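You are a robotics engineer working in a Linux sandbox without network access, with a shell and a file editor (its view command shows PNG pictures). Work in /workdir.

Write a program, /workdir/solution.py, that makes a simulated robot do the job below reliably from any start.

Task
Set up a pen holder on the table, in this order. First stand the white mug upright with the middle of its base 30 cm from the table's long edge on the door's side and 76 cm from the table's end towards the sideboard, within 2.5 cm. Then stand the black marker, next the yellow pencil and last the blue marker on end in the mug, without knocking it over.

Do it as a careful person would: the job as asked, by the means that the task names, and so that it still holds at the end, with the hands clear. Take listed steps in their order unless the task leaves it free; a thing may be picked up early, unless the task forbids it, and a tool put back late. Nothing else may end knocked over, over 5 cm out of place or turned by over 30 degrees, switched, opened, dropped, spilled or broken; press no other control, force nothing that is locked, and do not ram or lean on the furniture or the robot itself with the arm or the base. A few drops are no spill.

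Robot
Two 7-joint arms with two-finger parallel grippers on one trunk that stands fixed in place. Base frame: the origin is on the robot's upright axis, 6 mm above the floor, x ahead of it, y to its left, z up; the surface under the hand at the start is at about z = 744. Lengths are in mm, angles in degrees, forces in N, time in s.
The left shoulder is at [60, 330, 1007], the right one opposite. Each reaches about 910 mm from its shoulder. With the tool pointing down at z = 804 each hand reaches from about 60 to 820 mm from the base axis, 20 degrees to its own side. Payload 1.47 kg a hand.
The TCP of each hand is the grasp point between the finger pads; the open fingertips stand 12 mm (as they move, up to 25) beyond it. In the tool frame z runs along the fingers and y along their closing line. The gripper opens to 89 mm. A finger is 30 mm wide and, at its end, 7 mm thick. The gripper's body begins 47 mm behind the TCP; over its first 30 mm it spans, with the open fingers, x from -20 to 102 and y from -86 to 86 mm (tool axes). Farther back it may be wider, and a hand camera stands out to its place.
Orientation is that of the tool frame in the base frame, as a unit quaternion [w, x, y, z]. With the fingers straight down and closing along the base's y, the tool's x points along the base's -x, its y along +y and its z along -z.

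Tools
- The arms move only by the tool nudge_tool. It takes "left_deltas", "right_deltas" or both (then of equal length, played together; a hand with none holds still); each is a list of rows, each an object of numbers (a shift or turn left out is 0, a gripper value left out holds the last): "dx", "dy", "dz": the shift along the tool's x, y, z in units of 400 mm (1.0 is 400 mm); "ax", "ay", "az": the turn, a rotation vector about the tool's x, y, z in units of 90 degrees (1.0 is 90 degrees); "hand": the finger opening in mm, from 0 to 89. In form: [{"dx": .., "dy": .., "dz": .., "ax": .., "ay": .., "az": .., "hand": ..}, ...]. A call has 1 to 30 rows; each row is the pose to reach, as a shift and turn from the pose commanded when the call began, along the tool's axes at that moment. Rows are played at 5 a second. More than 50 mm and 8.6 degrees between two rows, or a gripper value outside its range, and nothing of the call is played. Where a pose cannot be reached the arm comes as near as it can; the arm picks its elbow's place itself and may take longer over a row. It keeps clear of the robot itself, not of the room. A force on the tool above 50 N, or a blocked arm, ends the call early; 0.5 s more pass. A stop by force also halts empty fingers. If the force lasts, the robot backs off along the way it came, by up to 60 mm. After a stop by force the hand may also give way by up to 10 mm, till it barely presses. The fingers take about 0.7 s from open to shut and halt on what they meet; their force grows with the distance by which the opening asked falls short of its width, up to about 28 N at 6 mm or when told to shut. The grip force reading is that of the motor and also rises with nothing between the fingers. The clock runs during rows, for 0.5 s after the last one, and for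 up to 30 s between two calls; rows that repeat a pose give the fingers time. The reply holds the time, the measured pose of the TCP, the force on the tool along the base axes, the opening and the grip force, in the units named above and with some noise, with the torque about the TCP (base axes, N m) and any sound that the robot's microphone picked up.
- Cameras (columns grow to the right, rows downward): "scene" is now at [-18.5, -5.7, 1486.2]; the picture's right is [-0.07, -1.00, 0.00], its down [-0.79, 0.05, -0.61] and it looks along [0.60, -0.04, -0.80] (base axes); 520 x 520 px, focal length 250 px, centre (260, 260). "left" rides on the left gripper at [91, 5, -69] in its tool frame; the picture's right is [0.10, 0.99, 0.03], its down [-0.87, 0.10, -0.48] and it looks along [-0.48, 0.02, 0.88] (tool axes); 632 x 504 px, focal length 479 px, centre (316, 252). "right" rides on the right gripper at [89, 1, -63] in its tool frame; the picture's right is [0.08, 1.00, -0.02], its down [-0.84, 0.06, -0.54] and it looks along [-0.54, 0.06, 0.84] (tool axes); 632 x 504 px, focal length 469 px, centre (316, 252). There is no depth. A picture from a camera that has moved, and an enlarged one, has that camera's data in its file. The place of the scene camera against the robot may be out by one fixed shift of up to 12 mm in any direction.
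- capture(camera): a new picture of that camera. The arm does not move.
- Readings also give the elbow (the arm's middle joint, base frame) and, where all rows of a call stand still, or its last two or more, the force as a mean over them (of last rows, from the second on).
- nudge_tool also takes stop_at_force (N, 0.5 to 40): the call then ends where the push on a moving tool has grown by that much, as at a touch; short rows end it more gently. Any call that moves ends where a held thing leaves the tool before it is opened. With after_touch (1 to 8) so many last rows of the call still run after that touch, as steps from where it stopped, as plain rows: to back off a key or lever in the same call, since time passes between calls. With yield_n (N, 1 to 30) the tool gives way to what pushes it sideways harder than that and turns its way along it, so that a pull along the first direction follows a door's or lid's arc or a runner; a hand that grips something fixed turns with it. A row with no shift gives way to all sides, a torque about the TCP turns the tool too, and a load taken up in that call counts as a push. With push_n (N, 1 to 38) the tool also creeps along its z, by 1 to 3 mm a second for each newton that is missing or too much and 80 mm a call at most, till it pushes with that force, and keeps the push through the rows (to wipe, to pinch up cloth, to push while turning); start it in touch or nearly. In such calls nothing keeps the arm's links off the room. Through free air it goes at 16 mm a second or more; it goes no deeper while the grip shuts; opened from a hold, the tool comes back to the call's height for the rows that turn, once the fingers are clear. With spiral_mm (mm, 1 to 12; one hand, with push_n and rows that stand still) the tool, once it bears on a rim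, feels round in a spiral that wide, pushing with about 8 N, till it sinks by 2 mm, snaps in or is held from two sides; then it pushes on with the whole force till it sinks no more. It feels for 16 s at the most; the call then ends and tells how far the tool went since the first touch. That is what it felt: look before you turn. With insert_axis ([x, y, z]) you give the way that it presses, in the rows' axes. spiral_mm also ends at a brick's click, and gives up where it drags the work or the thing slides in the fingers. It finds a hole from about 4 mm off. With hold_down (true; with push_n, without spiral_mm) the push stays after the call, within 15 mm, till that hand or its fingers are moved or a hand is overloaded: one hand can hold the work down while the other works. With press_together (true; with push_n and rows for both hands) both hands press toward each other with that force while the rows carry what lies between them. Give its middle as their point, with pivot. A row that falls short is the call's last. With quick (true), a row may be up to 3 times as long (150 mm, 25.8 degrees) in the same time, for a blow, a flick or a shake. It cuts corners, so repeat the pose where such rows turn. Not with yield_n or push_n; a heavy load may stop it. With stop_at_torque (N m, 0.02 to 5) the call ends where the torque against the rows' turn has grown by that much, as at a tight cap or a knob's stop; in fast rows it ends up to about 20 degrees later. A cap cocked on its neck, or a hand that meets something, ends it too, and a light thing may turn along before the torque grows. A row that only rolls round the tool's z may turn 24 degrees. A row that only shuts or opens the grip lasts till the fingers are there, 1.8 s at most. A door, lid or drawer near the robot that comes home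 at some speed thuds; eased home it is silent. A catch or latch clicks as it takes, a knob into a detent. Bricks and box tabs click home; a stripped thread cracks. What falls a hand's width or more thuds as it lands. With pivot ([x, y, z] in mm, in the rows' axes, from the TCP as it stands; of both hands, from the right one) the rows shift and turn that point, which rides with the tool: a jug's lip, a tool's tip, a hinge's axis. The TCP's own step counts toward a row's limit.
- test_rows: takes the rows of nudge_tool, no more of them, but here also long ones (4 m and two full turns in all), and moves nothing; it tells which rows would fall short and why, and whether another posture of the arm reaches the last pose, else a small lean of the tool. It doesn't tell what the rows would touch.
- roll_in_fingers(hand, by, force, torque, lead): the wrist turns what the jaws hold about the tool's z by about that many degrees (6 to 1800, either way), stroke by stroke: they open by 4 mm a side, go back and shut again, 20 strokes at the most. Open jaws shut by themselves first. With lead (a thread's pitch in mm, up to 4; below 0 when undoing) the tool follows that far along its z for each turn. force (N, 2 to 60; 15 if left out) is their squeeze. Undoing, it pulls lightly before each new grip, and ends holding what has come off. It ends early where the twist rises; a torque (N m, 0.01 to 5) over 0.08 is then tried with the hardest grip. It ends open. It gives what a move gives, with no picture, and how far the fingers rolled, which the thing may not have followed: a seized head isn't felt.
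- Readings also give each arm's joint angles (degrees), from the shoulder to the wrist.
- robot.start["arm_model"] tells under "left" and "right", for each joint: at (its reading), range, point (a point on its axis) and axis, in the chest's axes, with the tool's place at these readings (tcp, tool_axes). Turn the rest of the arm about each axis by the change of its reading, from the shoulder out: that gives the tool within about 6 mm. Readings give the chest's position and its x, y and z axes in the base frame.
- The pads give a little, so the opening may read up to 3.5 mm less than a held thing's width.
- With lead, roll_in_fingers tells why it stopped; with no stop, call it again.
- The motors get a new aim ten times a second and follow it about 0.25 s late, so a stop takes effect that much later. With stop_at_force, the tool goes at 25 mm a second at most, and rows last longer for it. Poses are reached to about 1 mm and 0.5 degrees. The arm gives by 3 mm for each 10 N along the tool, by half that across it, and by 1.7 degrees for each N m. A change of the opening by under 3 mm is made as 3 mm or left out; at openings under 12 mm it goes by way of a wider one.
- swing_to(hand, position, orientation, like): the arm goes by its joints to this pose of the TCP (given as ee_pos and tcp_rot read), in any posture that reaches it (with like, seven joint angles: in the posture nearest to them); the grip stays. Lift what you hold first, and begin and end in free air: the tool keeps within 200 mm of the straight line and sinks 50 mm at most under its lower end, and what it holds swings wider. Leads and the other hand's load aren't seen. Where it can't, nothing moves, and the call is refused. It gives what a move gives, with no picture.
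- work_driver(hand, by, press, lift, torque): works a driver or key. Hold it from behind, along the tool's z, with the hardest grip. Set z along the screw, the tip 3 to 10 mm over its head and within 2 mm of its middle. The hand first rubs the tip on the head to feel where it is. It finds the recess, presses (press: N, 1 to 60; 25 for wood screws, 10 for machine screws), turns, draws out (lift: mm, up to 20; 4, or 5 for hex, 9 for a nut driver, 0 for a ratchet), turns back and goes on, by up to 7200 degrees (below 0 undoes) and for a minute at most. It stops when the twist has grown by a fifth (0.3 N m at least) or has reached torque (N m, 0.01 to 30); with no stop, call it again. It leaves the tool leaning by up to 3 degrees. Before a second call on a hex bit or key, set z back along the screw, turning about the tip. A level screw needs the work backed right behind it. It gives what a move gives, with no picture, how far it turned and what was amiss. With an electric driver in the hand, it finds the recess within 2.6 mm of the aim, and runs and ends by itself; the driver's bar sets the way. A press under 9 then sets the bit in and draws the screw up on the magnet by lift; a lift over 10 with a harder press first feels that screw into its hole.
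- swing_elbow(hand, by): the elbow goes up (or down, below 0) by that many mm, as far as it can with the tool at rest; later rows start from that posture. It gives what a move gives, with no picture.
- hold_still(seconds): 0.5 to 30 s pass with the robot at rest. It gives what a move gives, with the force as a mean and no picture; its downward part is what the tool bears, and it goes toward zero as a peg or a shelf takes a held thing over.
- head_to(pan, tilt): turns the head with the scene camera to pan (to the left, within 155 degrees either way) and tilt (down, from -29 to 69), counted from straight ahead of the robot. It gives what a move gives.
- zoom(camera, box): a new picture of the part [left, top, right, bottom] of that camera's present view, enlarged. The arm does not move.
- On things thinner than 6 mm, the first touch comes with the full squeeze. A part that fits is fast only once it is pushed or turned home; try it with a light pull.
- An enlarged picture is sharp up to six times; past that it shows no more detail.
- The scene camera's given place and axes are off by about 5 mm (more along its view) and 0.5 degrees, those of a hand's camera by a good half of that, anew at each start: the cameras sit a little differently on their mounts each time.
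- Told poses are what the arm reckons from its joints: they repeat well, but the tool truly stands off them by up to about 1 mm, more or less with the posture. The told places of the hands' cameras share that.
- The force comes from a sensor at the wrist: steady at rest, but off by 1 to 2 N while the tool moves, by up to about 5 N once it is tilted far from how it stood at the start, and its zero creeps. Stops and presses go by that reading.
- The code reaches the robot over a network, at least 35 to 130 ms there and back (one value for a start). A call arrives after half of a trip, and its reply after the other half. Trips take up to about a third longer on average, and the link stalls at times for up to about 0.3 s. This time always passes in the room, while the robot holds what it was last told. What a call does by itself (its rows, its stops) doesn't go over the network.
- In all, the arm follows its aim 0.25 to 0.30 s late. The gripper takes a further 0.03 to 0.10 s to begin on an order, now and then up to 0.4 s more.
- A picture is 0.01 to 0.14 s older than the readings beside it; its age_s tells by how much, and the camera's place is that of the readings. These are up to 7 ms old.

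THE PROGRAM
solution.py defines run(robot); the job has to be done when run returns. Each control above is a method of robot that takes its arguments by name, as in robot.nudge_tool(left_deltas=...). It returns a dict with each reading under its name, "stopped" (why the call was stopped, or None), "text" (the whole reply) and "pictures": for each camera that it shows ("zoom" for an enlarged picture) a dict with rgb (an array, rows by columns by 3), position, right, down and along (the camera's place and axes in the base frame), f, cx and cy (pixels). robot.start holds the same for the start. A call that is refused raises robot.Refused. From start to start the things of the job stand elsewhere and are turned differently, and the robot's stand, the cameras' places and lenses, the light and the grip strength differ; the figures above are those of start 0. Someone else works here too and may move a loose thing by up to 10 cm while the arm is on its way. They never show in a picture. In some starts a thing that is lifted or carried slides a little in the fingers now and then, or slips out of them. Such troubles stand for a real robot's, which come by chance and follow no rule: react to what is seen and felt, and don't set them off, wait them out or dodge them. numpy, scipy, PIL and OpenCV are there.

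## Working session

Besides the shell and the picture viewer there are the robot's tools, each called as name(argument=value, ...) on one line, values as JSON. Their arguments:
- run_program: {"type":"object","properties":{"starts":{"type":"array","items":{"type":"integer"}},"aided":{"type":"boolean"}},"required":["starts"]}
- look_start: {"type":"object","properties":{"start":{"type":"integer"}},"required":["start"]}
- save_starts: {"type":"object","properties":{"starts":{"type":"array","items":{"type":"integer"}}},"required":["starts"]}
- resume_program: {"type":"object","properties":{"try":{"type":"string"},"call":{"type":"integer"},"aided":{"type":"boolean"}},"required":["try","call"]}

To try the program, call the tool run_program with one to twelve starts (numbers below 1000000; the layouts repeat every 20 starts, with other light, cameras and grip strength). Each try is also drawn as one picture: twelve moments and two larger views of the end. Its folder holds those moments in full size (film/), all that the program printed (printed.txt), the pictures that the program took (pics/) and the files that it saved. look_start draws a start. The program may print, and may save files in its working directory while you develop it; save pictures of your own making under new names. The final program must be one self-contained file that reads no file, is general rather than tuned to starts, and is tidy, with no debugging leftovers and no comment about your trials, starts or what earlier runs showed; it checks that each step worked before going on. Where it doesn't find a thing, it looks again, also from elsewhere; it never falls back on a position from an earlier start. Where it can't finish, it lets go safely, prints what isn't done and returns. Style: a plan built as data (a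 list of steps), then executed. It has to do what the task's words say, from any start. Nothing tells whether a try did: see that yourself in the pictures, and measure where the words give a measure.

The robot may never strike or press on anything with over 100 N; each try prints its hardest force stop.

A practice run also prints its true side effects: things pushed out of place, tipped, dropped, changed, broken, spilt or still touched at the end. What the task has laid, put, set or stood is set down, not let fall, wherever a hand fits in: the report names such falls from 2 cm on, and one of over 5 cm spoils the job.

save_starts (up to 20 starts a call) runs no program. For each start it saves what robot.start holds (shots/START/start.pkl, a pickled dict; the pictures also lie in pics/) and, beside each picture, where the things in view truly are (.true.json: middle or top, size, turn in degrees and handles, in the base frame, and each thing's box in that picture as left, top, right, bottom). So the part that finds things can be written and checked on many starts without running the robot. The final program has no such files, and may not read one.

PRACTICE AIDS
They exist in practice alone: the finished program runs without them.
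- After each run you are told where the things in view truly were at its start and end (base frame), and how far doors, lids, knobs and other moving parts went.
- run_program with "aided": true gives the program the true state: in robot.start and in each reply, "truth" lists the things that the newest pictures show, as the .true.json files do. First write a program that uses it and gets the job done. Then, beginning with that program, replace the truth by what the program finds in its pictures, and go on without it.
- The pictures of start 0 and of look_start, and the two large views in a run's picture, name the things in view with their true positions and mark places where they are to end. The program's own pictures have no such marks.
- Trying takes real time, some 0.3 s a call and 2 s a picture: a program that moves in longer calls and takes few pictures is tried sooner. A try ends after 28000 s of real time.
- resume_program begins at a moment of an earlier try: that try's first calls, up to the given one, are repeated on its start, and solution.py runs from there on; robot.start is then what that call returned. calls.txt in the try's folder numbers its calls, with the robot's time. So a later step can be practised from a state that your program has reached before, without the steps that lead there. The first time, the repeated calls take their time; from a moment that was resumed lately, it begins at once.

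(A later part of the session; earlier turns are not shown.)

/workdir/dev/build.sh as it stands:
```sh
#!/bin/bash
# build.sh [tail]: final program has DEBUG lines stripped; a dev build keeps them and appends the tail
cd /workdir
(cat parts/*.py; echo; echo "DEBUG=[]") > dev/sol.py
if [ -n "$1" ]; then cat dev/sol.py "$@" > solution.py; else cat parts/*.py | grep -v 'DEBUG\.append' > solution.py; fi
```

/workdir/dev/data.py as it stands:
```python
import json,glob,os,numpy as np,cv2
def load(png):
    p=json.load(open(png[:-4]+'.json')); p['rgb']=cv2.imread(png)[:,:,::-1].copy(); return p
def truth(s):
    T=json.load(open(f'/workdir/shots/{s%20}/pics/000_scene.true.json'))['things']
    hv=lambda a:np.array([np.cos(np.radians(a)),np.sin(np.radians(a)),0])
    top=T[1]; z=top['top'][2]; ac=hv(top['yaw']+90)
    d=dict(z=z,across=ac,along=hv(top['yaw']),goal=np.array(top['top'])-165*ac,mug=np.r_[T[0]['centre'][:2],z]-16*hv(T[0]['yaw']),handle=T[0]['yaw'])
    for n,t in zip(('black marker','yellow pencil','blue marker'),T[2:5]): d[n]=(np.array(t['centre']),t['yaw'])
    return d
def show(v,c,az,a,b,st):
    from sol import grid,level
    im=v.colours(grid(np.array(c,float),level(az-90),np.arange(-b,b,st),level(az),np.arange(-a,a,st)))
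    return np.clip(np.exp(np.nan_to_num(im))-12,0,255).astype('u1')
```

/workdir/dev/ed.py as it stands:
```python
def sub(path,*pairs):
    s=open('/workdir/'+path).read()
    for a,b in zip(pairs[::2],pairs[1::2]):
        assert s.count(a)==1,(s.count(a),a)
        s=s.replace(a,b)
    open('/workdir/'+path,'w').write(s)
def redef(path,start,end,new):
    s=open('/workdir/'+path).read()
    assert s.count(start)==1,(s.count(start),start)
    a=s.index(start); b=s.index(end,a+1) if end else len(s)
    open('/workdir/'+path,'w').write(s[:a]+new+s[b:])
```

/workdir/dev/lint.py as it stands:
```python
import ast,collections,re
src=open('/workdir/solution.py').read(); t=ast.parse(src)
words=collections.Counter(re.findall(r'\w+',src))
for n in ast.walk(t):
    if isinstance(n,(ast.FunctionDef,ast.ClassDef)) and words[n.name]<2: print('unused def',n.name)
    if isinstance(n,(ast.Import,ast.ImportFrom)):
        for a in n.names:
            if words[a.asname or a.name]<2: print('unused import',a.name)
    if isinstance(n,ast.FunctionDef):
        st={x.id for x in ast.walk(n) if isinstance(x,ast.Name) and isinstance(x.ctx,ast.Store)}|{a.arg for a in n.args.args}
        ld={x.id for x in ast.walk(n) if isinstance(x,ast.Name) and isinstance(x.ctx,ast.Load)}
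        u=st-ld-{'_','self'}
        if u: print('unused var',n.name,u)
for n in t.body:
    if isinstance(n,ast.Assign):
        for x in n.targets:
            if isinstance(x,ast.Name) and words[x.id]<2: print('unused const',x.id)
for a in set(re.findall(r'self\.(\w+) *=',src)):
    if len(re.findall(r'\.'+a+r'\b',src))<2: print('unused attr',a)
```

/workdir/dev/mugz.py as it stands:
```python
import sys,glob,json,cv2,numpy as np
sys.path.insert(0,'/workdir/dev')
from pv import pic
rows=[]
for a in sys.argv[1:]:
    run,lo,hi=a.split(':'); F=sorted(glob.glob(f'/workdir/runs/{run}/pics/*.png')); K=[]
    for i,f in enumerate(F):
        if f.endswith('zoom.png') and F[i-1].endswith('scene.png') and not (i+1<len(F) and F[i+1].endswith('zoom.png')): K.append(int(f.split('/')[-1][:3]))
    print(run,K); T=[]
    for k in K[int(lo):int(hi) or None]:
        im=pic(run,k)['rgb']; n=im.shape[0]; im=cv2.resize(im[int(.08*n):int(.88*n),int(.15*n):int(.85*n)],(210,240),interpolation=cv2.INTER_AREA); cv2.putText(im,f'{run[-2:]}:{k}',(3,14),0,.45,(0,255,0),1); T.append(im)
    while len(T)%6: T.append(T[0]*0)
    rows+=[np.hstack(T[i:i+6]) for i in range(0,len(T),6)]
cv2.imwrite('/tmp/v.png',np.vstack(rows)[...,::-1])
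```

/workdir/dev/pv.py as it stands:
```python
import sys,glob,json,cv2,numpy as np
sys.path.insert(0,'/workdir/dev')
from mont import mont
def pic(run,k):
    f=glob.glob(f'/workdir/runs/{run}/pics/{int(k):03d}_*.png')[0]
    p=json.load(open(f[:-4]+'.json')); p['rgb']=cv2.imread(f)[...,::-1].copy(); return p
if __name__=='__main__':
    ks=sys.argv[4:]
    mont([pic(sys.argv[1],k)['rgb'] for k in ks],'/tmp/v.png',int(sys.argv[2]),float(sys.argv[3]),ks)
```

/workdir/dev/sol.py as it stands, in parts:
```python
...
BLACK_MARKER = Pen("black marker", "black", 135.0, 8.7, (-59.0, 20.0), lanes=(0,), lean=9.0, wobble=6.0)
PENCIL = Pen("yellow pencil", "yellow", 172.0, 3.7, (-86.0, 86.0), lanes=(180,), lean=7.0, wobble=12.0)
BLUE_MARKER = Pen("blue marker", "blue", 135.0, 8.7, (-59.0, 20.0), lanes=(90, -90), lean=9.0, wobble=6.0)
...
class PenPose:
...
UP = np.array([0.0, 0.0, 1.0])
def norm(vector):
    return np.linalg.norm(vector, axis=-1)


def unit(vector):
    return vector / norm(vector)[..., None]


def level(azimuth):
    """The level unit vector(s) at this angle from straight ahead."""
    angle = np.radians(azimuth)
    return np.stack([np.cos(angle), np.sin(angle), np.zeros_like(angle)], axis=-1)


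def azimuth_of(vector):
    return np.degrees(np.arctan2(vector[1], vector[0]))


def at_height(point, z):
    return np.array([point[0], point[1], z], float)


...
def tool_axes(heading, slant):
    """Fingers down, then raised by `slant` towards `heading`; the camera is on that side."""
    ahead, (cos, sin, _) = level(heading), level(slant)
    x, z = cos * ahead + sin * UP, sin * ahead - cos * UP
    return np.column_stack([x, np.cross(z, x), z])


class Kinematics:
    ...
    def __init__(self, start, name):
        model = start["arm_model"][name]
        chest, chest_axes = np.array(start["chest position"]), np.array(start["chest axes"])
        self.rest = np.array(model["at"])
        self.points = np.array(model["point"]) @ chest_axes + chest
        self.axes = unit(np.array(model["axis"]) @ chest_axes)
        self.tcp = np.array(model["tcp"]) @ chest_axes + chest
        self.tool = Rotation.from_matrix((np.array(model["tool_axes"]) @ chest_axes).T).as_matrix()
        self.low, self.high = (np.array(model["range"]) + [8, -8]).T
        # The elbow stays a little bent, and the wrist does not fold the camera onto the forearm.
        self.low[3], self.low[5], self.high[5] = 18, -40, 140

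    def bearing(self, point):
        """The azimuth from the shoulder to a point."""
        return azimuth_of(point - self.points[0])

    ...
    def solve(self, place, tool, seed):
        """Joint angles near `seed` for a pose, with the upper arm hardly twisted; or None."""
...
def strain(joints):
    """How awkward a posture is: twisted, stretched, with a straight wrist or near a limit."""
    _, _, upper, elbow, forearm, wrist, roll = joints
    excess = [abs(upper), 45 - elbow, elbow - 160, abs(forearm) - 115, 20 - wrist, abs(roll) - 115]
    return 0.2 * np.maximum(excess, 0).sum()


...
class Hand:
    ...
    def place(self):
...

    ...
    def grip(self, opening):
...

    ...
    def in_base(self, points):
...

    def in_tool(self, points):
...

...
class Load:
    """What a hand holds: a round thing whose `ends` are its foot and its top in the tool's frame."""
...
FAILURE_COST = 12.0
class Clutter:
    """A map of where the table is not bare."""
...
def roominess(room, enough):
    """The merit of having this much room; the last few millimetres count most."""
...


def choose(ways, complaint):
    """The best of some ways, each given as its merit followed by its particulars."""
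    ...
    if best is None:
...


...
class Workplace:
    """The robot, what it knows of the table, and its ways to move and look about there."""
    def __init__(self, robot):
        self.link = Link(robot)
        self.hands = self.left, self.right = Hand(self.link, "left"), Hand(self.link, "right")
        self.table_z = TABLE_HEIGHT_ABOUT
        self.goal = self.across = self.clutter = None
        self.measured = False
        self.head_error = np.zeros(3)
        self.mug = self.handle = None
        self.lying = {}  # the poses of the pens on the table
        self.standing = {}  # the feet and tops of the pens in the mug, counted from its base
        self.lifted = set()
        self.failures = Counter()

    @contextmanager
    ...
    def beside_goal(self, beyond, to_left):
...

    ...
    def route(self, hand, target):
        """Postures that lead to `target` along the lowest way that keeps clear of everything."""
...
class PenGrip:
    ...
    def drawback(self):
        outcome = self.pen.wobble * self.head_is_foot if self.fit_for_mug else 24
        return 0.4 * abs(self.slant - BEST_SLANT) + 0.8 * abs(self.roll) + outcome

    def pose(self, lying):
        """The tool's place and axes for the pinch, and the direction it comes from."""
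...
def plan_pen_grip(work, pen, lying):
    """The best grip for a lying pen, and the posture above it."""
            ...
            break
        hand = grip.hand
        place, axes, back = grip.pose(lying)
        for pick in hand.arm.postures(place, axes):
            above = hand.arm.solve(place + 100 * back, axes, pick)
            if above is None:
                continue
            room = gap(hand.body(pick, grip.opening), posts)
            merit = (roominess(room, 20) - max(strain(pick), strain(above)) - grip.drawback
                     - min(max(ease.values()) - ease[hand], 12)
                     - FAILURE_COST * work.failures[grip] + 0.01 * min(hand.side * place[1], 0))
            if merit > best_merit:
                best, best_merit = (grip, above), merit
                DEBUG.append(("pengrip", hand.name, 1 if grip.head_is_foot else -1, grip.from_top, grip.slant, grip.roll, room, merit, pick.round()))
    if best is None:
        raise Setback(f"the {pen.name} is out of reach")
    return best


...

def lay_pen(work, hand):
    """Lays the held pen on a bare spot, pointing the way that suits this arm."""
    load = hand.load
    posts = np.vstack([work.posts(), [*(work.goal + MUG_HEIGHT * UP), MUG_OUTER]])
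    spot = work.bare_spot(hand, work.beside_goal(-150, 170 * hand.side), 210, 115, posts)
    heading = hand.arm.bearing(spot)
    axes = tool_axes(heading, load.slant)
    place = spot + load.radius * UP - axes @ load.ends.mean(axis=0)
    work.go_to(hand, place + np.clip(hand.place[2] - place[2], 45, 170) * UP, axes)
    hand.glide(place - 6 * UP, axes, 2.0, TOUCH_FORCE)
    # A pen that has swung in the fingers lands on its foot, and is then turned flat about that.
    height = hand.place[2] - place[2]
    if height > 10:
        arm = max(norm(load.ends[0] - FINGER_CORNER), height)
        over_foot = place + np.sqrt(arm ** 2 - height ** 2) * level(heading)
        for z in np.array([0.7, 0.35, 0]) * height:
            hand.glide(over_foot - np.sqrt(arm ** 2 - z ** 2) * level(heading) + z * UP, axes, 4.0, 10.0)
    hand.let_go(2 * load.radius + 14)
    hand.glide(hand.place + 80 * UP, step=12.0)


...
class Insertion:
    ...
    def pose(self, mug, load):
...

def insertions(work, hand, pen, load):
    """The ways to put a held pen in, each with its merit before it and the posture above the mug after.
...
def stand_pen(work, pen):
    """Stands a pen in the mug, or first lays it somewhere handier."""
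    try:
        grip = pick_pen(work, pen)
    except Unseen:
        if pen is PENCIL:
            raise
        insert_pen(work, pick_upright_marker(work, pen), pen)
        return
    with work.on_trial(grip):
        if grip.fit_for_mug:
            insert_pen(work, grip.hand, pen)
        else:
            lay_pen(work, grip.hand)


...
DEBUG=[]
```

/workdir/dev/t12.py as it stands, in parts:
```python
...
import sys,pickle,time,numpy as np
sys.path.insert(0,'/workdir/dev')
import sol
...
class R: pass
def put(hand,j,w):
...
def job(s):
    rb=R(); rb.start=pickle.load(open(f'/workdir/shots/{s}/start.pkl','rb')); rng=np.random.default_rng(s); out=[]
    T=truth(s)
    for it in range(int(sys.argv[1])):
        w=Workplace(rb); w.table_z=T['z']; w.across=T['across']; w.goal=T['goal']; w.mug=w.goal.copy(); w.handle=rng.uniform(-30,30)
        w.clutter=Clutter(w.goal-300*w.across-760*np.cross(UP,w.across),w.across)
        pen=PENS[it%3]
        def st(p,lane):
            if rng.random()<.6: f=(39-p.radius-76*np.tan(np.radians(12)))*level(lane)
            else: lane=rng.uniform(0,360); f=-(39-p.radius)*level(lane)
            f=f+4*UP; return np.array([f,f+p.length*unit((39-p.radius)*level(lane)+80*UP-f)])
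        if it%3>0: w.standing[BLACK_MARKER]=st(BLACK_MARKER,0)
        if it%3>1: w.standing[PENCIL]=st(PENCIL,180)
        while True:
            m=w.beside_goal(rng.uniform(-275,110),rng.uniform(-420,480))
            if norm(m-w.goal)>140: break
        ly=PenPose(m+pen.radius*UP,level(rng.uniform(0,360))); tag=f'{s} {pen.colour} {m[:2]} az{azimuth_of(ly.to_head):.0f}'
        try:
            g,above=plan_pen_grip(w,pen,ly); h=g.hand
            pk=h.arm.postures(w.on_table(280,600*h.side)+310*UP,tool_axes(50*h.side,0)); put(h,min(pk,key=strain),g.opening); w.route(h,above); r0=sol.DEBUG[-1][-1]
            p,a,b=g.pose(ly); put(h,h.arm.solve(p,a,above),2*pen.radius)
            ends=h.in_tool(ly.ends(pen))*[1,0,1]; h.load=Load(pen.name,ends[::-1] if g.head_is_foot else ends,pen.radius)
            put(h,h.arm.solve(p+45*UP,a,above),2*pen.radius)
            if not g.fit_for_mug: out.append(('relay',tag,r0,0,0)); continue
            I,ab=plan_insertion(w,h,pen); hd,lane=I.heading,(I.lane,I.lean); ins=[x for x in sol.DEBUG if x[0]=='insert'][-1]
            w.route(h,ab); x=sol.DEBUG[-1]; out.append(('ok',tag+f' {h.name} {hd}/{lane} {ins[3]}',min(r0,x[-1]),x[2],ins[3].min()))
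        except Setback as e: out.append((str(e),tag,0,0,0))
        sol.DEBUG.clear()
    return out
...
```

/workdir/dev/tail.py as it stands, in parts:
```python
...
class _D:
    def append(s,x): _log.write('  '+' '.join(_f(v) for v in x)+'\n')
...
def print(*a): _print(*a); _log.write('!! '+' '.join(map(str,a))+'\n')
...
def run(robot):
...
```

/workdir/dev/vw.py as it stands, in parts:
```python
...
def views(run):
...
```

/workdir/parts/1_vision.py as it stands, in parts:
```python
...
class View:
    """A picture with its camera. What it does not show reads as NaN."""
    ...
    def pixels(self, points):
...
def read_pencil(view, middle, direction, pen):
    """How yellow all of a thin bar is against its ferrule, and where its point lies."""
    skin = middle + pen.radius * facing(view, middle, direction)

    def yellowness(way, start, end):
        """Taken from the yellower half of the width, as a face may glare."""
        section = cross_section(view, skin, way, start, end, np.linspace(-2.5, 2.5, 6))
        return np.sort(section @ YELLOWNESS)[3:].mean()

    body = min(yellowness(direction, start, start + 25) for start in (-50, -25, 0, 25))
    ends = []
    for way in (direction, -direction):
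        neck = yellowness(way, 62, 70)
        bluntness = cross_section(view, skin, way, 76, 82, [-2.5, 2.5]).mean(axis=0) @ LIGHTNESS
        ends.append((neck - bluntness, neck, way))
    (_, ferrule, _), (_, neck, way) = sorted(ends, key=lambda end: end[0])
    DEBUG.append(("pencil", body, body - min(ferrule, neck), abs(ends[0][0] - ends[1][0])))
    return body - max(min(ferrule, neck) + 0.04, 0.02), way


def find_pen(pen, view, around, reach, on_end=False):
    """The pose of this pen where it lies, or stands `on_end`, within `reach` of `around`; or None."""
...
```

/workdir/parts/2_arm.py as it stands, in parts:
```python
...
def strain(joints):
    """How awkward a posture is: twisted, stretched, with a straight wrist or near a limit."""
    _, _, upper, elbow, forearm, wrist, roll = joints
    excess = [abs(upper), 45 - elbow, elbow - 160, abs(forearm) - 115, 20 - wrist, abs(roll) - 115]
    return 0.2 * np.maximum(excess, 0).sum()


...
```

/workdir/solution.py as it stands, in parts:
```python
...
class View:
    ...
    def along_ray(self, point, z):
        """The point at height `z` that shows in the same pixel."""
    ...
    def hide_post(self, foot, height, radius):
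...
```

```bash
cd /workdir && python - <<'E'
import sys; sys.path.insert(0,'dev')
from ed import sub
sub('parts/0_head.py','lean=7.0, wobble=12.0','lean=7.0, wobble=34.0')
sub('parts/3_scene.py','''        self.failures = Counter()
''','''        self.relaid = Counter()
        self.failures = Counter()
''')
sub('parts/4_steps.py','if self.fit_for_mug else 24','if self.fit_for_mug else 17',
'''            merit = (roominess(room, 20) - max(strain(pick), strain(above)) - grip.drawback
                     - min(max(ease.values()) - ease[hand], 12)
                     - FAILURE_COST * work.failures[grip] + 0.01 * min(hand.side * place[1], 0))
''','''            failures = work.failures[grip] + (0 if grip.fit_for_mug else work.relaid[pen])
            merit = (roominess(room, 20) - max(strain(pick), strain(above)) - grip.drawback
                     - min(max(ease.values()) - ease[hand], 12)
                     - FAILURE_COST * failures + 0.01 * min(hand.side * place[1], 0))
''',
'''def lay_pen(work, hand):
    """Lays the held pen on a bare spot, pointing the way that suits this arm."""''','''def lay_pen(work, hand, crosswise=False):
    """Lays the held pen on a bare spot: along the arm, or `crosswise` to take it by its other end."""''',
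'''    heading = hand.arm.bearing(spot)
    axes = tool_axes(heading, load.slant)
''','''    heading = hand.arm.bearing(spot)
    if crosswise:
        heading += np.copysign(90, level(hand.arm.bearing(hand.place) + 90) @ hand.axes[:, 0])
    axes = tool_axes(heading, load.slant)
''',
'''            lay_pen(work, grip.hand)
''','''            lay_pen(work, grip.hand, crosswise=grip.head_is_foot)
            work.relaid[pen] += 1
''')
E
dev/build.sh; python dev/lint.py; awk 'length>110' solution.py; dev/build.sh dev/tail.py
cat > dev/t35.py <<'E'
import sys,pickle,time,numpy as np
sys.path.insert(0,'/workdir/dev')
import sol
from sol import *
from data import truth
from t12 import R,put
from multiprocessing import Pool
np.set_printoptions(precision=0,suppress=True)
def job(s):
    rb=R(); rb.start=pickle.load(open(f'/workdir/shots/{s}/start.pkl','rb')); rng=np.random.default_rng(s); out=[]; T=truth(s)
    for it in range(4):
        w=Workplace(rb); w.table_z=T['z']; w.across=T['across']; w.goal=T['goal']; w.mug=w.goal.copy(); w.handle=rng.uniform(-30,30)
        w.clutter=Clutter(w.goal-300*w.across-760*np.cross(UP,w.across),w.across); pen=PENCIL
        while True:
            m=w.beside_goal(rng.uniform(-265,100),rng.uniform(-200,420))
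            if norm(m-w.goal)>140: break
        ly=PenPose(m+pen.radius*UP,level(rng.uniform(-90,90))); line=f'{s} {m[:2]} {azimuth_of(ly.to_head):.0f}:'
        try:
          for rep in range(3):
            g,above=plan_pen_grip(w,pen,ly); h=g.hand; d=sol.DEBUG[-1]
            p,a,b=g.pose(ly); put(h,h.arm.solve(p,a,above),2*pen.radius)
            ends=h.in_tool(ly.ends(pen))*[1,0,1]; h.load=Load(pen.name,ends[::-1] if g.head_is_foot else ends,pen.radius)
            put(h,h.arm.solve(p+45*UP,a,above),2*pen.radius)
            line+=f" {h.name[0]} {'H' if g.head_is_foot else 'T'}{g.from_top:.0f} s{g.slant} st{strain(d[8]):.0f} q7 {d[8][6]:.0f}"
            if g.fit_for_mug:
                I,ab=choose(insertions(w,h,pen,h.load),'x'); w.route(h,ab); line+=f' IN room{sol.DEBUG[-1][-1]:.0f}'; break
            def travel(hand,q): w.route(hand,q); put(hand,q,7.)
            w.travel=travel; h.glide=lambda *a,**k: False; ld=h.load; h.let_go=lambda o:None
            lay_pen(w,h,g.head_is_foot); w.relaid[pen]+=1; e=h.in_base(ld.ends); h.load=None; line+=f' LAY st{strain(h.joints):.0f} lift{sol.DEBUG[-1][2]} |'
            ly=PenPose(at_height(e.mean(0),w.table_z+pen.radius),unit(e[0]-e[1])*(1 if g.head_is_foot else -1))
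        except Setback as e: line+=' !! '+str(e)
        sol.DEBUG.clear(); out.append(line)
    return out
O=sum(Pool(2).map(job,range(20)),[])
print(len(O),'relays',sum('LAY' in o for o in O)); print('\n'.join(o for o in O if 'LAY' in o or '!!' in o or ' H' in o))
import re; print(sorted(int(re.findall(r'q7 (-?\d+)',o)[0]) for o in O if 'LAY' not in o)); print(pickle.load(open('/workdir/shots/0/start.pkl','rb'))['arm_model']['left']['range'])
E
time python dev/t35.py
```

```text
80 relays 17
0 [716. 112.] 41: l H86 s27 st0 q7 90 LAY st2 lift0 | l T22 s27 st3 q7 -132 IN room36
1 [622. 196.] -16: l H150 s27 st3 q7 -11 LAY st0 lift0 | r T22 s27 st1 q7 -79 IN room34
2 [665. 405.] 33: l H150 s27 st0 q7 56 LAY st0 lift0 | l T22 s27 st3 q7 -128 IN room35
3 [546.  82.] -61: l H86 s27 st1 q7 -90 LAY st2 lift0 | r T22 s27 st1 q7 -68 IN room34
4 [681. 521.] -23: l H150 s27 st0 q7 -69 LAY st1 lift0 | r T22 s27 st0 q7 -64 IN room36
6 [517.  75.] -23: r H86 s27 st0 q7 102 LAY st1 lift80 | r T22 s27 st3 q7 -130 IN room36
6 [729. 375.] 51: l H150 s27 st0 q7 73 LAY st1 lift0 | l T22 s27 st4 q7 -134 IN room35
7 [706. 242.] -49: l H150 s27 st0 q7 -70 LAY st1 lift0 | r T22 s27 st2 q7 -75 IN room33
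7 [ 698. -236.] 58: r H86 s27 st0 q7 -89 LAY st2 lift0 | l T22 s27 st1 q7 -67 IN room34
9 [779. 331.] 75: l H86 s27 st0 q7 97 LAY st1 lift0 | l T22 s27 st3 q7 -129 IN room35
9 [600. 101.] -78: l H150 s27 st0 q7 -92 LAY st1 lift0 | r T22 s27 st0 q7 -69 IN room35
9 [749. 408.] 51: l H150 s27 st0 q7 68 LAY st1 lift0 | l T22 s27 st3 q7 -129 IN room35
10 [755. 431.] -29: l H86 s27 st0 q7 -68 LAY st2 lift0 | r T22 s27 st0 q7 -63 IN room36
11 [691. 103.] 2: l H150 s27 st0 q7 42 LAY st1 lift0 | l T22 s27 st3 q7 -129 IN room36
13 [ 670. -126.] -11: r H150 s27 st0 q7 57 LAY st1 lift0 | r T22 s27 st4 q7 -134 IN room35
17 [503. 105.] 20: l H86 s27 st0 q7 104 LAY st2 lift0 | l T22 s27 st4 q7 -135 IN room35
19 [753. 293.] -11: l H150 s27 st0 q7 -16 LAY st1 lift0 | r T22 s27 st2 q7 -75 IN room32
[-167, -164, -164, -161, -158, -154, -154, -153, -153, -152, -152, -151, -150, -150, -148, -145, -144, -143, -140, -136, -136, -134, -134, -133, -133, -131, -131, -129, -127, -125, -125, -125, -124, -124, -124, -124, -115, -112, -111, -107, -107, -106, -96, -90, -80, -78, -75, 112, 113, 117, 125, 125, 133, 142, 143, 148, 148, 156, 162, 166, 166, 167, 167]
[[-175.0, 175.0], [-116.0, 118.0], [-175.0, 175.0], [-3.0, 181.0], [-175.0, 175.0], [-95.0, 178.0], [-175.0, 175.0]]
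real	0m40.849s
user	1m20.345s
sys	0m0.496s
```

```bash
cd /workdir && python - <<'E'
import sys; sys.path.insert(0,'dev')
from ed import sub
sub('parts/4_steps.py','''        outcome = self.pen.wobble * self.head_is_foot if self.fit_for_mug else 17
''','''        detour = 17 + 0.03 * abs(self.from_top - self.pen.length / 2)
        outcome = self.pen.wobble * self.head_is_foot if self.fit_for_mug else detour
''')
sub('parts/2_arm.py','''    return 0.2 * np.maximum(excess, 0).sum()
''','''    return 0.2 * np.maximum(excess, 0).sum() + 0.6 * max(abs(roll) - 152, 0)
''')
E
dev/build.sh; python dev/lint.py; awk 'length>110' solution.py; dev/build.sh dev/tail.py; python dev/t35.py | cut -c1-400 | sed -n '1,6p;$!{h;d}' ; grep -h -B1 -E 'POSTURE|REFUSED' runs/028_start56/log.txt runs/026_start67/log.txt | cut -c1-260
```

```text
80 relays 23
0 [716. 112.] 41: l H86 s27 st0 q7 90 LAY st2 lift0 | l T22 s27 st3 q7 -132 IN room36
1 [622. 196.] -16: l H86 s27 st4 q7 -26 LAY st1 lift40 | r T22 s27 st1 q7 -79 IN room34
1 [558. 156.] -40: r H86 s27 st0 q7 106 LAY st2 lift0 | r T22 s27 st4 q7 -133 IN room34
2 [665. 405.] 33: l H86 s27 st1 q7 70 LAY st1 lift0 | l T22 s27 st3 q7 -128 IN room35
3 [481. 285.] 15: l H86 s27 st3 q7 107 LAY st2 lift0 | l T22 s27 st3 q7 -132 IN room36
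98 t168.4 swing_to left [750.5, 134.1, 977.7] w16.8 F[0.3, 1.9, 0.1] q[  6.  55.   2.  38.  26.  83. -98.]
  REFUSED left [6.4, 54.8, 1.8, 38.4, 26.2, 82.9, -98.4] [734.7536755327803, 84.01594430297143, 977.5062149118055] [0.32250468281377953, 0.8941075606053823, -0.2962773794451708, 0.09371293432914182] [8.376698179304553, 50.84607323399216, -0.0830854183257157, 4
--
145 t244.2 swing_to left [603.9, 256.9, 975.5] w7.5 F[-0.3, 2.6, 0.6] q[ -6.  23.  -0.  89.  33.  83. -76.]
146 t245.9 swing_to left [612.3, 181.8, 976.2] w0.0 F[-0.2, 1.5, 0.6] q[  1.  24.  -1.  89.  39.  79. -36.] POSTURE wanted [ 5. 22. -0. 98. 53. 70. -9.] STOP stopped (left hand): the held thing left the tool; the commanded pose is now the measured one NOTE hea
--
  route left 260 2 13.95 34.00
209 t336.9 swing_to left [401.1, -88.5, 817.6] w0.0 F[-0.3, -1.0, 0.1] q[ 58.  23.   0. 116. -41.  43. 109.] POSTURE wanted [ 61.   7.   0.  95. -28.  75.  87.] STOP stopped (left hand): the held thing left the tool; the commanded pose is now the measured one
```

run_program(starts=[71,79,75,78,61,65], aided=true)

```text
start 71: the program ran to its end; ended at 495 s after 308 calls; force stops 0; side effects: none; picture: runs/030_start71/film.png
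truly, at the start (base frame, mm): enamel mug middle [430.0, -326.0, 787.0], turned 11.0 degrees; table top top [806.0, -128.0, 747.0], turned -97.0 degrees; marker pen middle [472.0, 52.0, 756.0], turned -95.0 degrees; pencil middle [502.0, 208.0, 751.0], turned -24.0 degrees; marker pen middle [487.0, -131.0, 756.0], turned 102.0 degrees; lighter gas slide middle [594.0, -447.0, 770.0], slid to 0.1 (shut 0.0, open 12.0); lighter trigger middle [576.0, -446.0, 757.0], slid to -0.0 (shut 0.0, open 8.0); long gas lighter middle [570.0, -465.0, 758.0], turned -111.0 degrees
truly, at the end (base frame, mm): enamel mug middle [660.0, -112.0, 787.0], turned -3.0 degrees; table top top [806.0, -128.0, 747.0], turned -97.0 degrees; marker pen middle [674.0, -111.0, 819.0], turned 2.0 degrees; pencil middle [609.0, -111.0, 837.0], turned 179.0 degrees; marker pen middle [631.0, -87.0, 818.0], turned 114.0 degrees; ruler middle [405.0, -636.0, 749.0], turned -74.0 degrees; lid middle [605.0, -809.0, 957.0], turned -87.0 degrees; snuffer cup middle [587.0, -706.0, 794.0], turned -97.0 degrees; water bottle middle [605.0, -809.0, 854.0], turned -87.0 degrees; lighter trigger middle [576.0, -446.0, 757.0], slid to -0.0 (shut 0.0, open 8.0)
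truly, parts that move: lighter gas slide slides from 0 (shut) to 12 (open) mm: 0.1 at the start, 0.1 to 0.1 on the way, 0.1 at the end; lighter trigger slides from 0 (shut) to 8 (open) mm: -0 at the start, -0 to -0 on the way, -0 at the end; kitchen scale tare button slides from 0 (shut) to 2 (open) mm: -0 at the start, -0 to -0 on the way, -0 at the end; dial turns from 0 (shut) to 355 (open) degrees: 0 at the start, 0 to 0 on the way, 0 at the end; red strip turns from 0 (shut) to -41 (open) degrees: -0.2 at the start, -0.2 to -0.2 on the way, -0.2 at the end; red strip turns from 0 (shut) to -41 (open) degrees: -0.3 at the start, -0.3 to -0.3 on the way, -0.3 at the end; red strip turns from 0 (shut) to -41 (open) degrees: 0.2 at the start, 0.2 to 0.2 on the way, 0.2 at the end; red strip turns from 0 (shut) to -41 (open) degrees: -0.2 at the start, -0.2 to -0.2 on the way, -0.2 at the end
Setback: the blue marker has slipped out of the fingers.
Setback: the blue marker has slipped out of the fingers.
The pen holder is set up.

start 79: the program ran to its end; ended at 420 s after 263 calls; force stops 0; side effects: none; picture: runs/030_start79/film.png
truly, at the start (base frame, mm): enamel mug middle [420.0, -232.0, 787.0], turned -14.0 degrees; table top top [802.0, -91.0, 747.0], turned -97.0 degrees; marker pen middle [541.0, 286.0, 756.0], turned 60.0 degrees; pencil middle [643.0, 130.0, 751.0], turned 11.0 degrees; marker pen middle [483.0, -144.0, 756.0], turned -12.0 degrees; long gas lighter middle [561.0, -466.0, 758.0], turned -81.0 degrees; lighter gas slide middle [573.0, -437.0, 770.0], slid to 0.1 (shut 0.0, open 12.0); dial middle [755.0, -258.0, 795.0], turned to 0.0 degrees (shut 0.0, open 355.0); lighter trigger middle [557.0, -446.0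, 757.0], slid to -0.0 (shut 0.0, open 8.0); kitchen timer middle [755.0, -258.0, 764.0], turned -102.0 degrees
truly, at the end (base frame, mm): enamel mug middle [655.0, -76.0, 787.0], turned -15.0 degrees; marker pen middle [667.0, -76.0, 819.0], turned 14.0 degrees; pencil middle [605.0, -75.0, 837.0], turned 176.0 degrees; marker pen middle [627.0, -98.0, 819.0], turned 53.0 degrees; ruler middle [379.0, -553.0, 748.0], turned -75.0 degrees; lid middle [602.0, -773.0, 957.0], turned -87.0 degrees; snuffer cup middle [584.0, -670.0, 795.0], turned -97.0 degrees; water bottle middle [602.0, -773.0, 853.0], turned -87.0 degrees; lighter trigger middle [557.0, -446.0, 757.0], slid to -0.0 (shut 0.0, open 8.0); lighter gas slide middle [573.0, -437.0, 770.0], slid to 0.1 (shut 0.0, open 12.0)
truly, parts that move: lighter gas slide slides from 0 (shut) to 12 (open) mm: 0.1 at the start, 0.1 to 0.1 on the way, 0.1 at the end; dial turns from 0 (shut) to 355 (open) degrees: 0 at the start, 0 to 0 on the way, 0 at the end; lighter trigger slides from 0 (shut) to 8 (open) mm: -0 at the start, -0 to -0 on the way, -0 at the end; red strip turns from 0 (shut) to -41 (open) degrees: -0.2 at the start, -0.2 to -0.2 on the way, -0.2 at the end; red strip turns from 0 (shut) to -41 (open) degrees: -0.2 at the start, -0.2 to -0.2 on the way, -0.2 at the end; red strip turns from 0 (shut) to -41 (open) degrees: -0.2 at the start, -0.2 to -0.2 on the way, -0.2 at the end; red strip turns from 0 (shut) to -41 (open) degrees: -0.2 at the start, -0.2 to -0.2 on the way, -0.2 at the end; red strip turns from 0 (shut) to -41 (open) degrees: 0.2 at the start, 0.2 to 0.2 on the way, 0.2 at the end
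Setback: the mug is no longer where it was seen.
The pen holder is set up.

start 75: the program ran to its end; ended at 415 s after 259 calls; force stops 0; side effects: none; picture: runs/030_start75/film.png
truly, at the start (base frame, mm): enamel mug middle [474.0, -317.0, 784.0], turned -10.0 degrees; table top top [828.0, -72.0, 744.0], turned -96.0 degrees; marker pen middle [518.0, 275.0, 753.0], turned 77.0 degrees; pencil middle [707.0, 64.0, 748.0], turned -3.0 degrees; marker pen middle [427.0, 59.0, 753.0], turned 80.0 degrees
truly, at the end (base frame, mm): enamel mug middle [680.0, -59.0, 784.0], turned -12.0 degrees; marker pen middle [691.0, -60.0, 816.0], turned 17.0 degrees; pencil middle [629.0, -57.0, 834.0], turned -178.0 degrees; marker pen middle [665.0, -29.0, 815.0], turned 89.0 degrees; ruler middle [445.0, -537.0, 746.0], turned -96.0 degrees; lid middle [640.0, -757.0, 954.0], turned -86.0 degrees; snuffer cup middle [620.0, -655.0, 791.0], turned -96.0 degrees; lighter trigger middle [574.0, -445.0, 754.0], slid to -0.0 (shut 0.0, open 8.0)
truly, parts that move: lighter trigger slides from 0 (shut) to 8 (open) mm: -0 at the start, -0 to -0 on the way, -0 at the end; lighter gas slide slides from 0 (shut) to 12 (open) mm: 0.1 at the start, 0.1 to 0.1 on the way, 0.1 at the end; dial turns from 0 (shut) to 355 (open) degrees: 0 at the start, 0 to 0 on the way, 0 at the end; red strip turns from 0 (shut) to -41 (open) degrees: -0.2 at the start, -0.3 to -0.2 on the way, -0.3 at the end; red strip turns from 0 (shut) to -41 (open) degrees: -0.3 at the start, -0.3 to -0.3 on the way, -0.3 at the end; red strip turns from 0 (shut) to -41 (open) degrees: -0.2 at the start, -0.2 to -0.2 on the way, -0.2 at the end; red strip turns from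 0 (shut) to -41 (open) degrees: -0.2 at the start, -0.2 to -0.2 on the way, -0.2 at the end; red strip turns from 0 (shut) to -41 (open) degrees: -0.2 at the start, -0.2 to -0.2 on the way, -0.2 at the end
Setback: the mug is no longer where it was seen.
The pen holder is set up.

start 78: the program ran to its end; ended at 411 s after 266 calls; force stops 0; side effects: none; picture: runs/030_start78/film.png
truly, at the start (base frame, mm): enamel mug middle [545.0, -175.0, 781.0], turned 19.0 degrees; table top top [857.0, 68.0, 741.0], turned -86.0 degrees; marker pen middle [501.0, 180.0, 750.0], turned -11.0 degrees; pencil middle [644.0, 281.0, 745.0], turned 24.0 degrees; marker pen middle [472.0, 15.0, 750.0], turned -120.0 degrees
truly, at the end (base frame, mm): enamel mug middle [704.0, 63.0, 781.0], turned 22.0 degrees; table top top [857.0, 68.0, 741.0], turned -86.0 degrees; marker pen middle [713.0, 72.0, 813.0], turned -146.0 degrees; pencil middle [655.0, 57.0, 830.0], turned 179.0 degrees; marker pen middle [678.0, 33.0, 812.0], turned -123.0 degrees; safety goggles middle [608.0, 665.0, 778.0], turned -103.0 degrees; ruler middle [544.0, -497.0, 742.0], turned -75.0 degrees
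truly, parts that move: dial turns from 0 (shut) to 355 (open) degrees: 0 at the start, 0 to 0 on the way, 0 at the end; lighter trigger slides from 0 (shut) to 8 (open) mm: -0 at the start, -0 to -0 on the way, -0 at the end; lighter gas slide slides from 0 (shut) to 12 (open) mm: 0.1 at the start, 0.1 to 0.1 on the way, 0.1 at the end; red strip turns from 0 (shut) to -41 (open) degrees: -0.2 at the start, -0.2 to -0.2 on the way, -0.2 at the end; red strip turns from 0 (shut) to -41 (open) degrees: -0.3 at the start, -0.3 to -0.3 on the way, -0.3 at the end; red strip turns from 0 (shut) to -41 (open) degrees: -0.2 at the start, -0.2 to -0.2 on the way, -0.2 at the end; B-marked fuel tab turns from 0 (shut) to 100 (open) degrees: 0 at the start, 0 to 0 on the way, 0 at the end; red strip turns from 0 (shut) to -41 (open) degrees: 0.1 at the start, 0.1 to 0.1 on the way, 0.1 at the end
Setback: the blue marker is not to be seen under the hand.
The pen holder is set up.

start 61: the program ran to its end; ended at 341 s after 213 calls; force stops 0; side effects: none; picture: runs/030_start61/film.png
truly, at the start (base frame, mm): enamel mug middle [584.0, -281.0, 787.0], turned 8.0 degrees; table top top [857.0, -148.0, 747.0], turned -97.0 degrees; marker pen middle [477.0, 144.0, 756.0], turned 83.0 degrees; pencil middle [621.0, 145.0, 751.0], turned 25.0 degrees; marker pen middle [556.0, -24.0, 756.0], turned 171.0 degrees; long gas lighter middle [614.0, -513.0, 758.0], turned -97.0 degrees; lighter gas slide middle [633.0, -489.0, 770.0], slid to 0.1 (shut 0.0, open 12.0); dial middle [729.0, -281.0, 795.0], turned to 0.0 degrees (shut 0.0, open 355.0); lighter trigger middle [615.0, -493.0, 757.0], slid to -0.0 (shut 0.0, open 8.0); kitchen timer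 middle [729.0, -281.0, 764.0], turned -111.0 degrees; ruler middle [465.0, -604.0, 748.0], turned -97.0 degrees
truly, at the end (base frame, mm): enamel mug middle [709.0, -123.0, 787.0], turned 3.0 degrees; table top top [857.0, -148.0, 747.0], turned -97.0 degrees; marker pen middle [718.0, -110.0, 819.0], turned 29.0 degrees; pencil middle [658.0, -125.0, 837.0], turned -175.0 degrees; marker pen middle [694.0, -152.0, 818.0], turned -94.0 degrees; ruler middle [465.0, -604.0, 748.0], turned -97.0 degrees; lid middle [655.0, -828.0, 957.0], turned -87.0 degrees
truly, parts that move: lighter gas slide slides from 0 (shut) to 12 (open) mm: 0.1 at the start, 0.1 to 0.1 on the way, 0.1 at the end; dial turns from 0 (shut) to 355 (open) degrees: 0 at the start, 0 to 0 on the way, 0 at the end; lighter trigger slides from 0 (shut) to 8 (open) mm: -0 at the start, -0 to -0 on the way, -0 at the end; red strip turns from 0 (shut) to -41 (open) degrees: 0 at the start, 0 to 0 on the way, 0 at the end; red strip turns from 0 (shut) to -41 (open) degrees: 1.1 at the start, 1.1 to 1.1 on the way, 1.1 at the end; red strip turns from 0 (shut) to -41 (open) degrees: 0.7 at the start, 0.7 to 0.7 on the way, 0.7 at the end; red strip turns from 0 (shut) to -41 (open) degrees: 1.1 at the start, 1.1 to 1.1 on the way, 1.1 at the end; red strip turns from 0 (shut) to -41 (open) degrees: 0.3 at the start, 0.3 to 0.3 on the way, 0.3 at the end
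The pen holder is set up.

start 65: the program ran to its end; ended at 351 s after 212 calls; force stops 0; side effects: none; picture: runs/030_start65/film.png
truly, at the start (base frame, mm): enamel mug middle [565.0, -303.0, 793.0], turned -10.0 degrees; table top top [846.0, -138.0, 753.0], turned -96.0 degrees; marker pen middle [416.0, -63.0, 762.0], turned 76.0 degrees; pencil middle [598.0, 256.0, 757.0], turned 13.0 degrees; marker pen middle [446.0, -366.0, 762.0], turned -102.0 degrees
truly, at the end (base frame, mm): enamel mug middle [699.0, -124.0, 793.0], turned -13.0 degrees; table top top [846.0, -138.0, 753.0], turned -96.0 degrees; marker pen middle [711.0, -121.0, 825.0], turned 0.0 degrees; pencil middle [649.0, -120.0, 842.0], turned -1.0 degrees; marker pen middle [670.0, -144.0, 824.0], turned -122.0 degrees; ruler middle [489.0, -560.0, 754.0], turned -123.0 degrees; snuffer cup middle [578.0, -725.0, 801.0], turned -67.0 degrees
truly, parts that move: lighter trigger slides from 0 (shut) to 8 (open) mm: -0 at the start, -0 to -0 on the way, -0 at the end; lighter gas slide slides from 0 (shut) to 12 (open) mm: 0.1 at the start, 0.1 to 0.1 on the way, 0.1 at the end; kitchen scale tare button slides from 0 (shut) to 2 (open) mm: -0 at the start, -0 to -0 on the way, -0 at the end; dial turns from 0 (shut) to 355 (open) degrees: 0 at the start, 0 to 0 on the way, 0 at the end; red strip turns from 0 (shut) to -41 (open) degrees: -0 at the start, -0 to -0 on the way, -0 at the end; red strip turns from 0 (shut) to -41 (open) degrees: 0 at the start, 0 to 0 on the way, 0 at the end; red strip turns from 0 (shut) to -40 (open) degrees: 0 at the start, 0 to 0 on the way, 0 at the end; red strip turns from 0 (shut) to -41 (open) degrees: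 1.1 at the start, 1.1 to 1.1 on the way, 1.1 at the end
The pen holder is set up.
```

```bash
cd /workdir && python dev/sumr.py 030 | cut -c1-200; for s in 65 61 71; do awk '/^  (pengrip)/{l=$0;next} {if(l!="")print l; l=""}' runs/030_start$s/log.txt; done; grep -n -E 'signs yellow|^  pencil' runs/030_start65/log.txt | awk '$3>0.25 || /signs/' | cut -c1-170 | head -20; python dev/mugz.py 030_start65:-6:0
```

```text
030_start61 mugerr1.6 m138@29 | m138@29 p171@-178 | m138@29 p171@-178 m137@-88  
      -90/30/9 a0.9 s83/83 f-0.3 | -90/180/7 a1.2 s88/88 f0.8 | 75/270/9 a-0.9 s69/69 f-0.9   
030_start65 mugerr1.4 m137@-1 | m137@-1 p171@179 | m137@-1 p171@179 m137@-120  
      -90/0/9 a-1.0 s91/90 f1.2 | -90/180/7 a0.5 s94/93 f0.9 | 90/240/9 a-0.1 s82/82 f0.1   
030_start71 mugerr3.4 m137@0 | m137@0 p171@180 | m137@0 p171@180 m137@118  
      90/0/9 a-1.1 s82/82 f-0.2 | 90/180/7 a-0.7 s95/95 f-1.2 | -90/120/9 a0.4 s77/77 f1.   
030_start75 mugerr3.6 m138@-9 | m138@-9 p172@-176 | m138@-9 p172@-178 m135@89  
      -90/0/9 a-2.6 s88/88 f-0.3 | -90/180/7 a-0.7 s91/91 f-0.2 | -90/90/9 a-1.7 s85/84 f-1.3   
030_start78 mugerr2.3 m137@32 | m137@32 p171@-180 | m137@32 p171@-180 m137@-115  
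      75/30/9 a1.2 s69/69 f2.2 | -90/180/7 a-0.9 s94/94 f0.3 | 90/240/9 a1.1 s84/84 f-1.   
030_start79 mugerr3.6 m137@-9 | m137@-9 p172@-175 | m137@-9 p172@-175 m137@-116  
      -90/0/9 a-2.3 s91/91 f-0.7 | -90/180/7 a0.3 s86/87 f-5.1 | 90/240/9 a0.9 s81/81 f6.8   
  pengrip left -1 22.00 27 0 174.55 29.75 [  38.   21.    0.  126.   52.   32. -111.]
  pengrip left -1 22.00 27 0 104.30 27.71 [  6.  15.  -0. 137. -81.   9.  98.]
  pengrip right -1 22.00 27 0 49.73 25.94 [ -23.   10.    0.  141.   42.   42. -134.]
  pengrip left -1 22.00 27 0 63.59 27.77 [  10.   17.    0.  133.   47.   38. -126.]
  pengrip left -1 22.00 15 0 20.40 18.80 [  12.   56.    0.   63.    9.   73. -147.]
  pengrip right -1 22.00 27 0 97.71 29.97 [ 37.  26.  -0. 122. -57.  23.  97.]
  pengrip right -1 22.00 27 0 56.05 29.91 [  37.   24.    0.  125.   58.   23. -101.]
  pengrip right 1 86.00 27 0 135.01 10.90 [ 58.  57.  -0.  66. -32.  57. 100.]
  pengrip right -1 22.00 27 0 61.30 25.42 [ -18.   16.    0.  133.   36.   47. -138.]
  pengrip left -1 22.00 27 0 52.37 26.46 [ 45.  30.   0. 116.  54.  18. -83.]
  pengrip left -1 22.00 27 0 51.06 26.63 [ 45.  31.   0. 115.  54.  18. -82.]
  pengrip left -1 22.00 27 0 51.08 26.71 [ 46.  31.   0. 115.  53.  17. -81.]
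115:  pencil 0.65 0.62 0.93
120:  pencil 0.63 0.31 0.70
124:  pencil 0.65 0.67 0.64
131:  signs yellow pencil (False, False, False) PenPose(middle=array([601.9, 251.7, 756.5]), to_head=array([1. , 0.2, 0. ]))
256:  pencil 0.64 0.63 0.94
261:  pencil 0.64 0.63 0.93
270:  signs yellow pencil (False, False, False) PenPose(middle=array([601.7, 254.9, 756.5]), to_head=array([1. , 0.2, 0. ]))
477:  pencil 0.65 0.63 0.95
482:  pencil 0.65 0.63 0.95
491:  signs yellow pencil (False, False, False) PenPose(middle=array([601.7, 255.1, 756.5]), to_head=array([1. , 0.2, 0. ]))
546:  pencil 0.46 0.36 0.61
551:  pencil 0.47 0.14 0.47
555:  pencil 0.46 0.41 0.09
560:  pencil 0.46 0.36 0.61
715:  signs yellow pencil (True, True, True) None
929:  signs yellow pencil (True, True, True) None
030_start65 [64, 99, 131, 137, 151, 175, 180, 194, 220, 225, 238]
```

View /tmp/v.png

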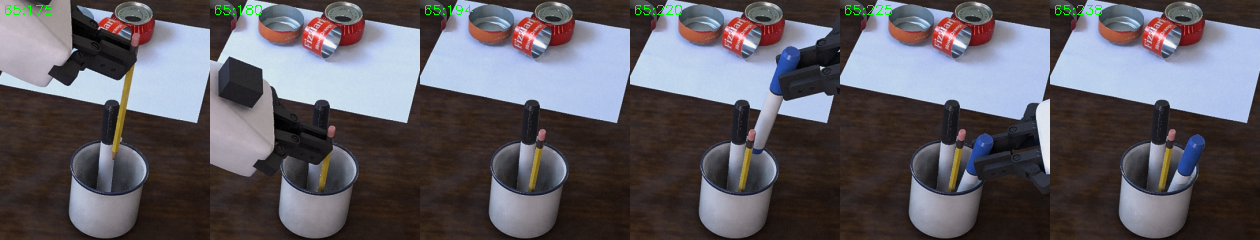

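```bash
cd /workdir && cat > dev/t36.py <<'E'
# pencil finder: error and flipped ends in the hand views of aided runs
import sys,glob,pickle,time; sys.path.insert(0,'/workdir/dev')
import numpy as np, cv2, sol as S
from multiprocessing import Pool
def load(v):
    p=dict(v['pic']); p['rgb']=cv2.imdecode(p['rgb'],1); return p
def job(run):
    cv2.setNumThreads(1)
    try: V=pickle.load(open(run+'/views.pkl','rb'))
    except Exception: return []
    out=[]
    for k,v in enumerate(V):
        T=[t for t in v['truth'] if t['name']=='pencil' and t['centre'][2]<v['z']+10]
        if v['goal'] is None or v['cam'] not in('left','right') or not T or not 345<v['pic']['position'][2]-v['z']<375: continue
        view=S.View(load(v)); c=np.array(T[0]['centre'],float)
        if np.linalg.norm(view.pixels(c)-view.centre)>150: continue
        S.DEBUG.clear(); r=S.find_pen(S.PENCIL,view,S.at_height(c,v['z'])+[3,0,0],140)
        out.append((run[5:],k,None) if r is None else (run[5:],k,float(r.to_head@S.level(float(T[0]['yaw']))),float((r.middle-c)@r.to_head)))
    return out
O=sum(Pool(2).map(job,sorted(sum((glob.glob(f'runs/{n}*') for n in('011','012','013','015','017','026','027','028','030')),[]))),[])
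F=[o for o in O if o[2] is not None]
print(len(O),'missed',[o[:2] for o in O if o[2] is None],'flipped',[o[:2] for o in F if o[2]<0],'along',np.sort([abs(o[3]) for o in F])[-6:].round(1))
E
python dev/t36.py; python - <<'E'
import sys; sys.path.insert(0,'dev')
from ed import sub
sub('parts/1_vision.py','''    (_, ferrule, _), (_, neck, way) = sorted(ends, key=lambda end: end[0])''','''    (blunt, ferrule, _), (pointed, neck, way) = sorted(ends, key=lambda end: end[0])''',
'''    return body - max(min(ferrule, neck) + 0.04, 0.02), way''','''    return (body - max(min(ferrule, neck) + 0.04, 0.02)) * (1 + 2 * (pointed - blunt)), way''',
'''"""How yellow all of a thin bar is against its ferrule, and where its point lies."""''','''"""How well a thin bar shows a yellow body, a ferrule and a point, and where the point lies."""''')
E
dev/build.sh dev/tail.py; python dev/t36.py; head -30 dev/t10.py
```

```text
93 missed [] flipped [('012_start6', 41)] along [ 5.3  5.5  5.6  7.3  7.7 18.9]
93 missed [] flipped [] along [ 5.2  5.3  5.5  5.6  7.3 18.9]
import sys,pickle,numpy as np
sys.path.insert(0,'/workdir/dev')
import sol
from sol import *
from t9 import mk
np.set_printoptions(precision=2,suppress=True)
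P=pickle.load(open('/tmp/pens.pkl','rb')); pts=[]; ends=[]; errs={}
for d,k,t,z,v in P:
    view=mk(v); m=np.array(t['centre']); who=[]
    for pen in ((PENCIL,) if t['name']=='pencil' else (BLACK_MARKER,BLUE_MARKER)):
        sol.DEBUG.clear(); p=find_pen(pen,view,at_height(m,z),25)
        if p is not None and norm(p.middle-m)<30:
            who.append(pen.colour); errs.setdefault((t['name'],v['cam']=='zoom'),[]).append(((p.middle-m)@level(t['yaw']),p.to_head@level(t['yaw'])))
    ends+=[(t['name']=='pencil',*x[1:]) for x in sol.DEBUG if x[0]=='width'][:1]
    caps=[x for x in sol.DEBUG if x[0]=='cap']
    if caps: pts.append(caps[0][3:5])
    if len(who)!=1: print(d,k,v['cam'],t['name'],m[:2].round(),who,[np.round(x[2] if x[0]=='bar' else x[1:],2) for x in sol.DEBUG[:3]])
for k,e in errs.items():
    e=np.array(e); print(k,len(e),np.percentile(e[:,0],[0,5,50,95,100]),'flipped',min((e[:,1]>0).sum(),(e[:,1]<0).sum()))
im=np.full((500,500,3),255,np.uint8)
for g in np.arange(-0.5,2,0.5):
    c=int((g+0.5)*200); cv2.line(im,(c,0),(c,499),(200,)*3); cv2.line(im,(0,c),(499,c),(200,)*3); cv2.putText(im,str(g),(c,12),0,.4,0); cv2.putText(im,str(g),(0,c),0,.4,0)
for b,dk in pts: cv2.circle(im,(int((b+.5)*200),int((dk+.5)*200)),2,(0,0,0),-1)
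cv2.imwrite('/tmp/v.png',im)
ends=np.array(ends)
for p in (0,1): print(np.percentile(ends[ends[:,0]==p,1:],[0,2,10,50,90,98,100],axis=0).T)
```

```bash
cd /workdir && cat > dev/t37.py <<'E'
import sys,glob,pickle,time; sys.path.insert(0,'/workdir/dev')
import numpy as np, cv2, sol as S
from multiprocessing import Pool
from collections import Counter
def load(v):
    p=dict(v['pic']); p['rgb']=cv2.imdecode(p['rgb'],1); return p
def job(run):
    cv2.setNumThreads(1)
    try: V=pickle.load(open(run+'/views.pkl','rb'))
    except Exception: return []
    out=[]
    for k,v in enumerate(V):
        if v['goal'] is None or v['cam']!='zoom' or v['mug'] is None or len(out)>=9: continue
        view=S.View(load(v)); h,w=view.image.shape[:2]
        if w/view.focal<0.55: continue
        ray=np.r_[(np.array([w/2,h/2])-view.centre)/view.focal,1]@view.axes; mid=view.along_ray(view.position+ray,v['z'])
        view.hide_post(v['mug'],S.MUG_HEIGHT,S.MUG_OUTER); S.DEBUG.clear(); r=S.find_pen(S.PENCIL,view,mid,300)
        T=[t for t in v['truth'] if t['name']=='pencil']
        if r is None: out.append('none')
        elif T and np.linalg.norm(r.middle-T[0]['centre'])<35: out.append('hit' if r.to_head@S.level(float(T[0]['yaw']))>0 else 'flip')
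        else: out.append(f'FALSE {run} {k} {r.middle.round()}')
    return out
print(Counter(sum(Pool(2).map(job,sorted(sum((glob.glob(f'runs/{n}*') for n in('013','015','017','028','030')),[]))),[])))
E
time python dev/t37.py; dev/build.sh && python dev/lint.py; awk 'length>110' solution.py; grep -c DEBUG solution.py; python -B -c "import solution"; cp solution.py dev/good_031.py
```

```text
Counter({'hit': 162, 'none': 144})
0
real	0m48.197s
user	1m23.192s
sys	0m1.984s
```

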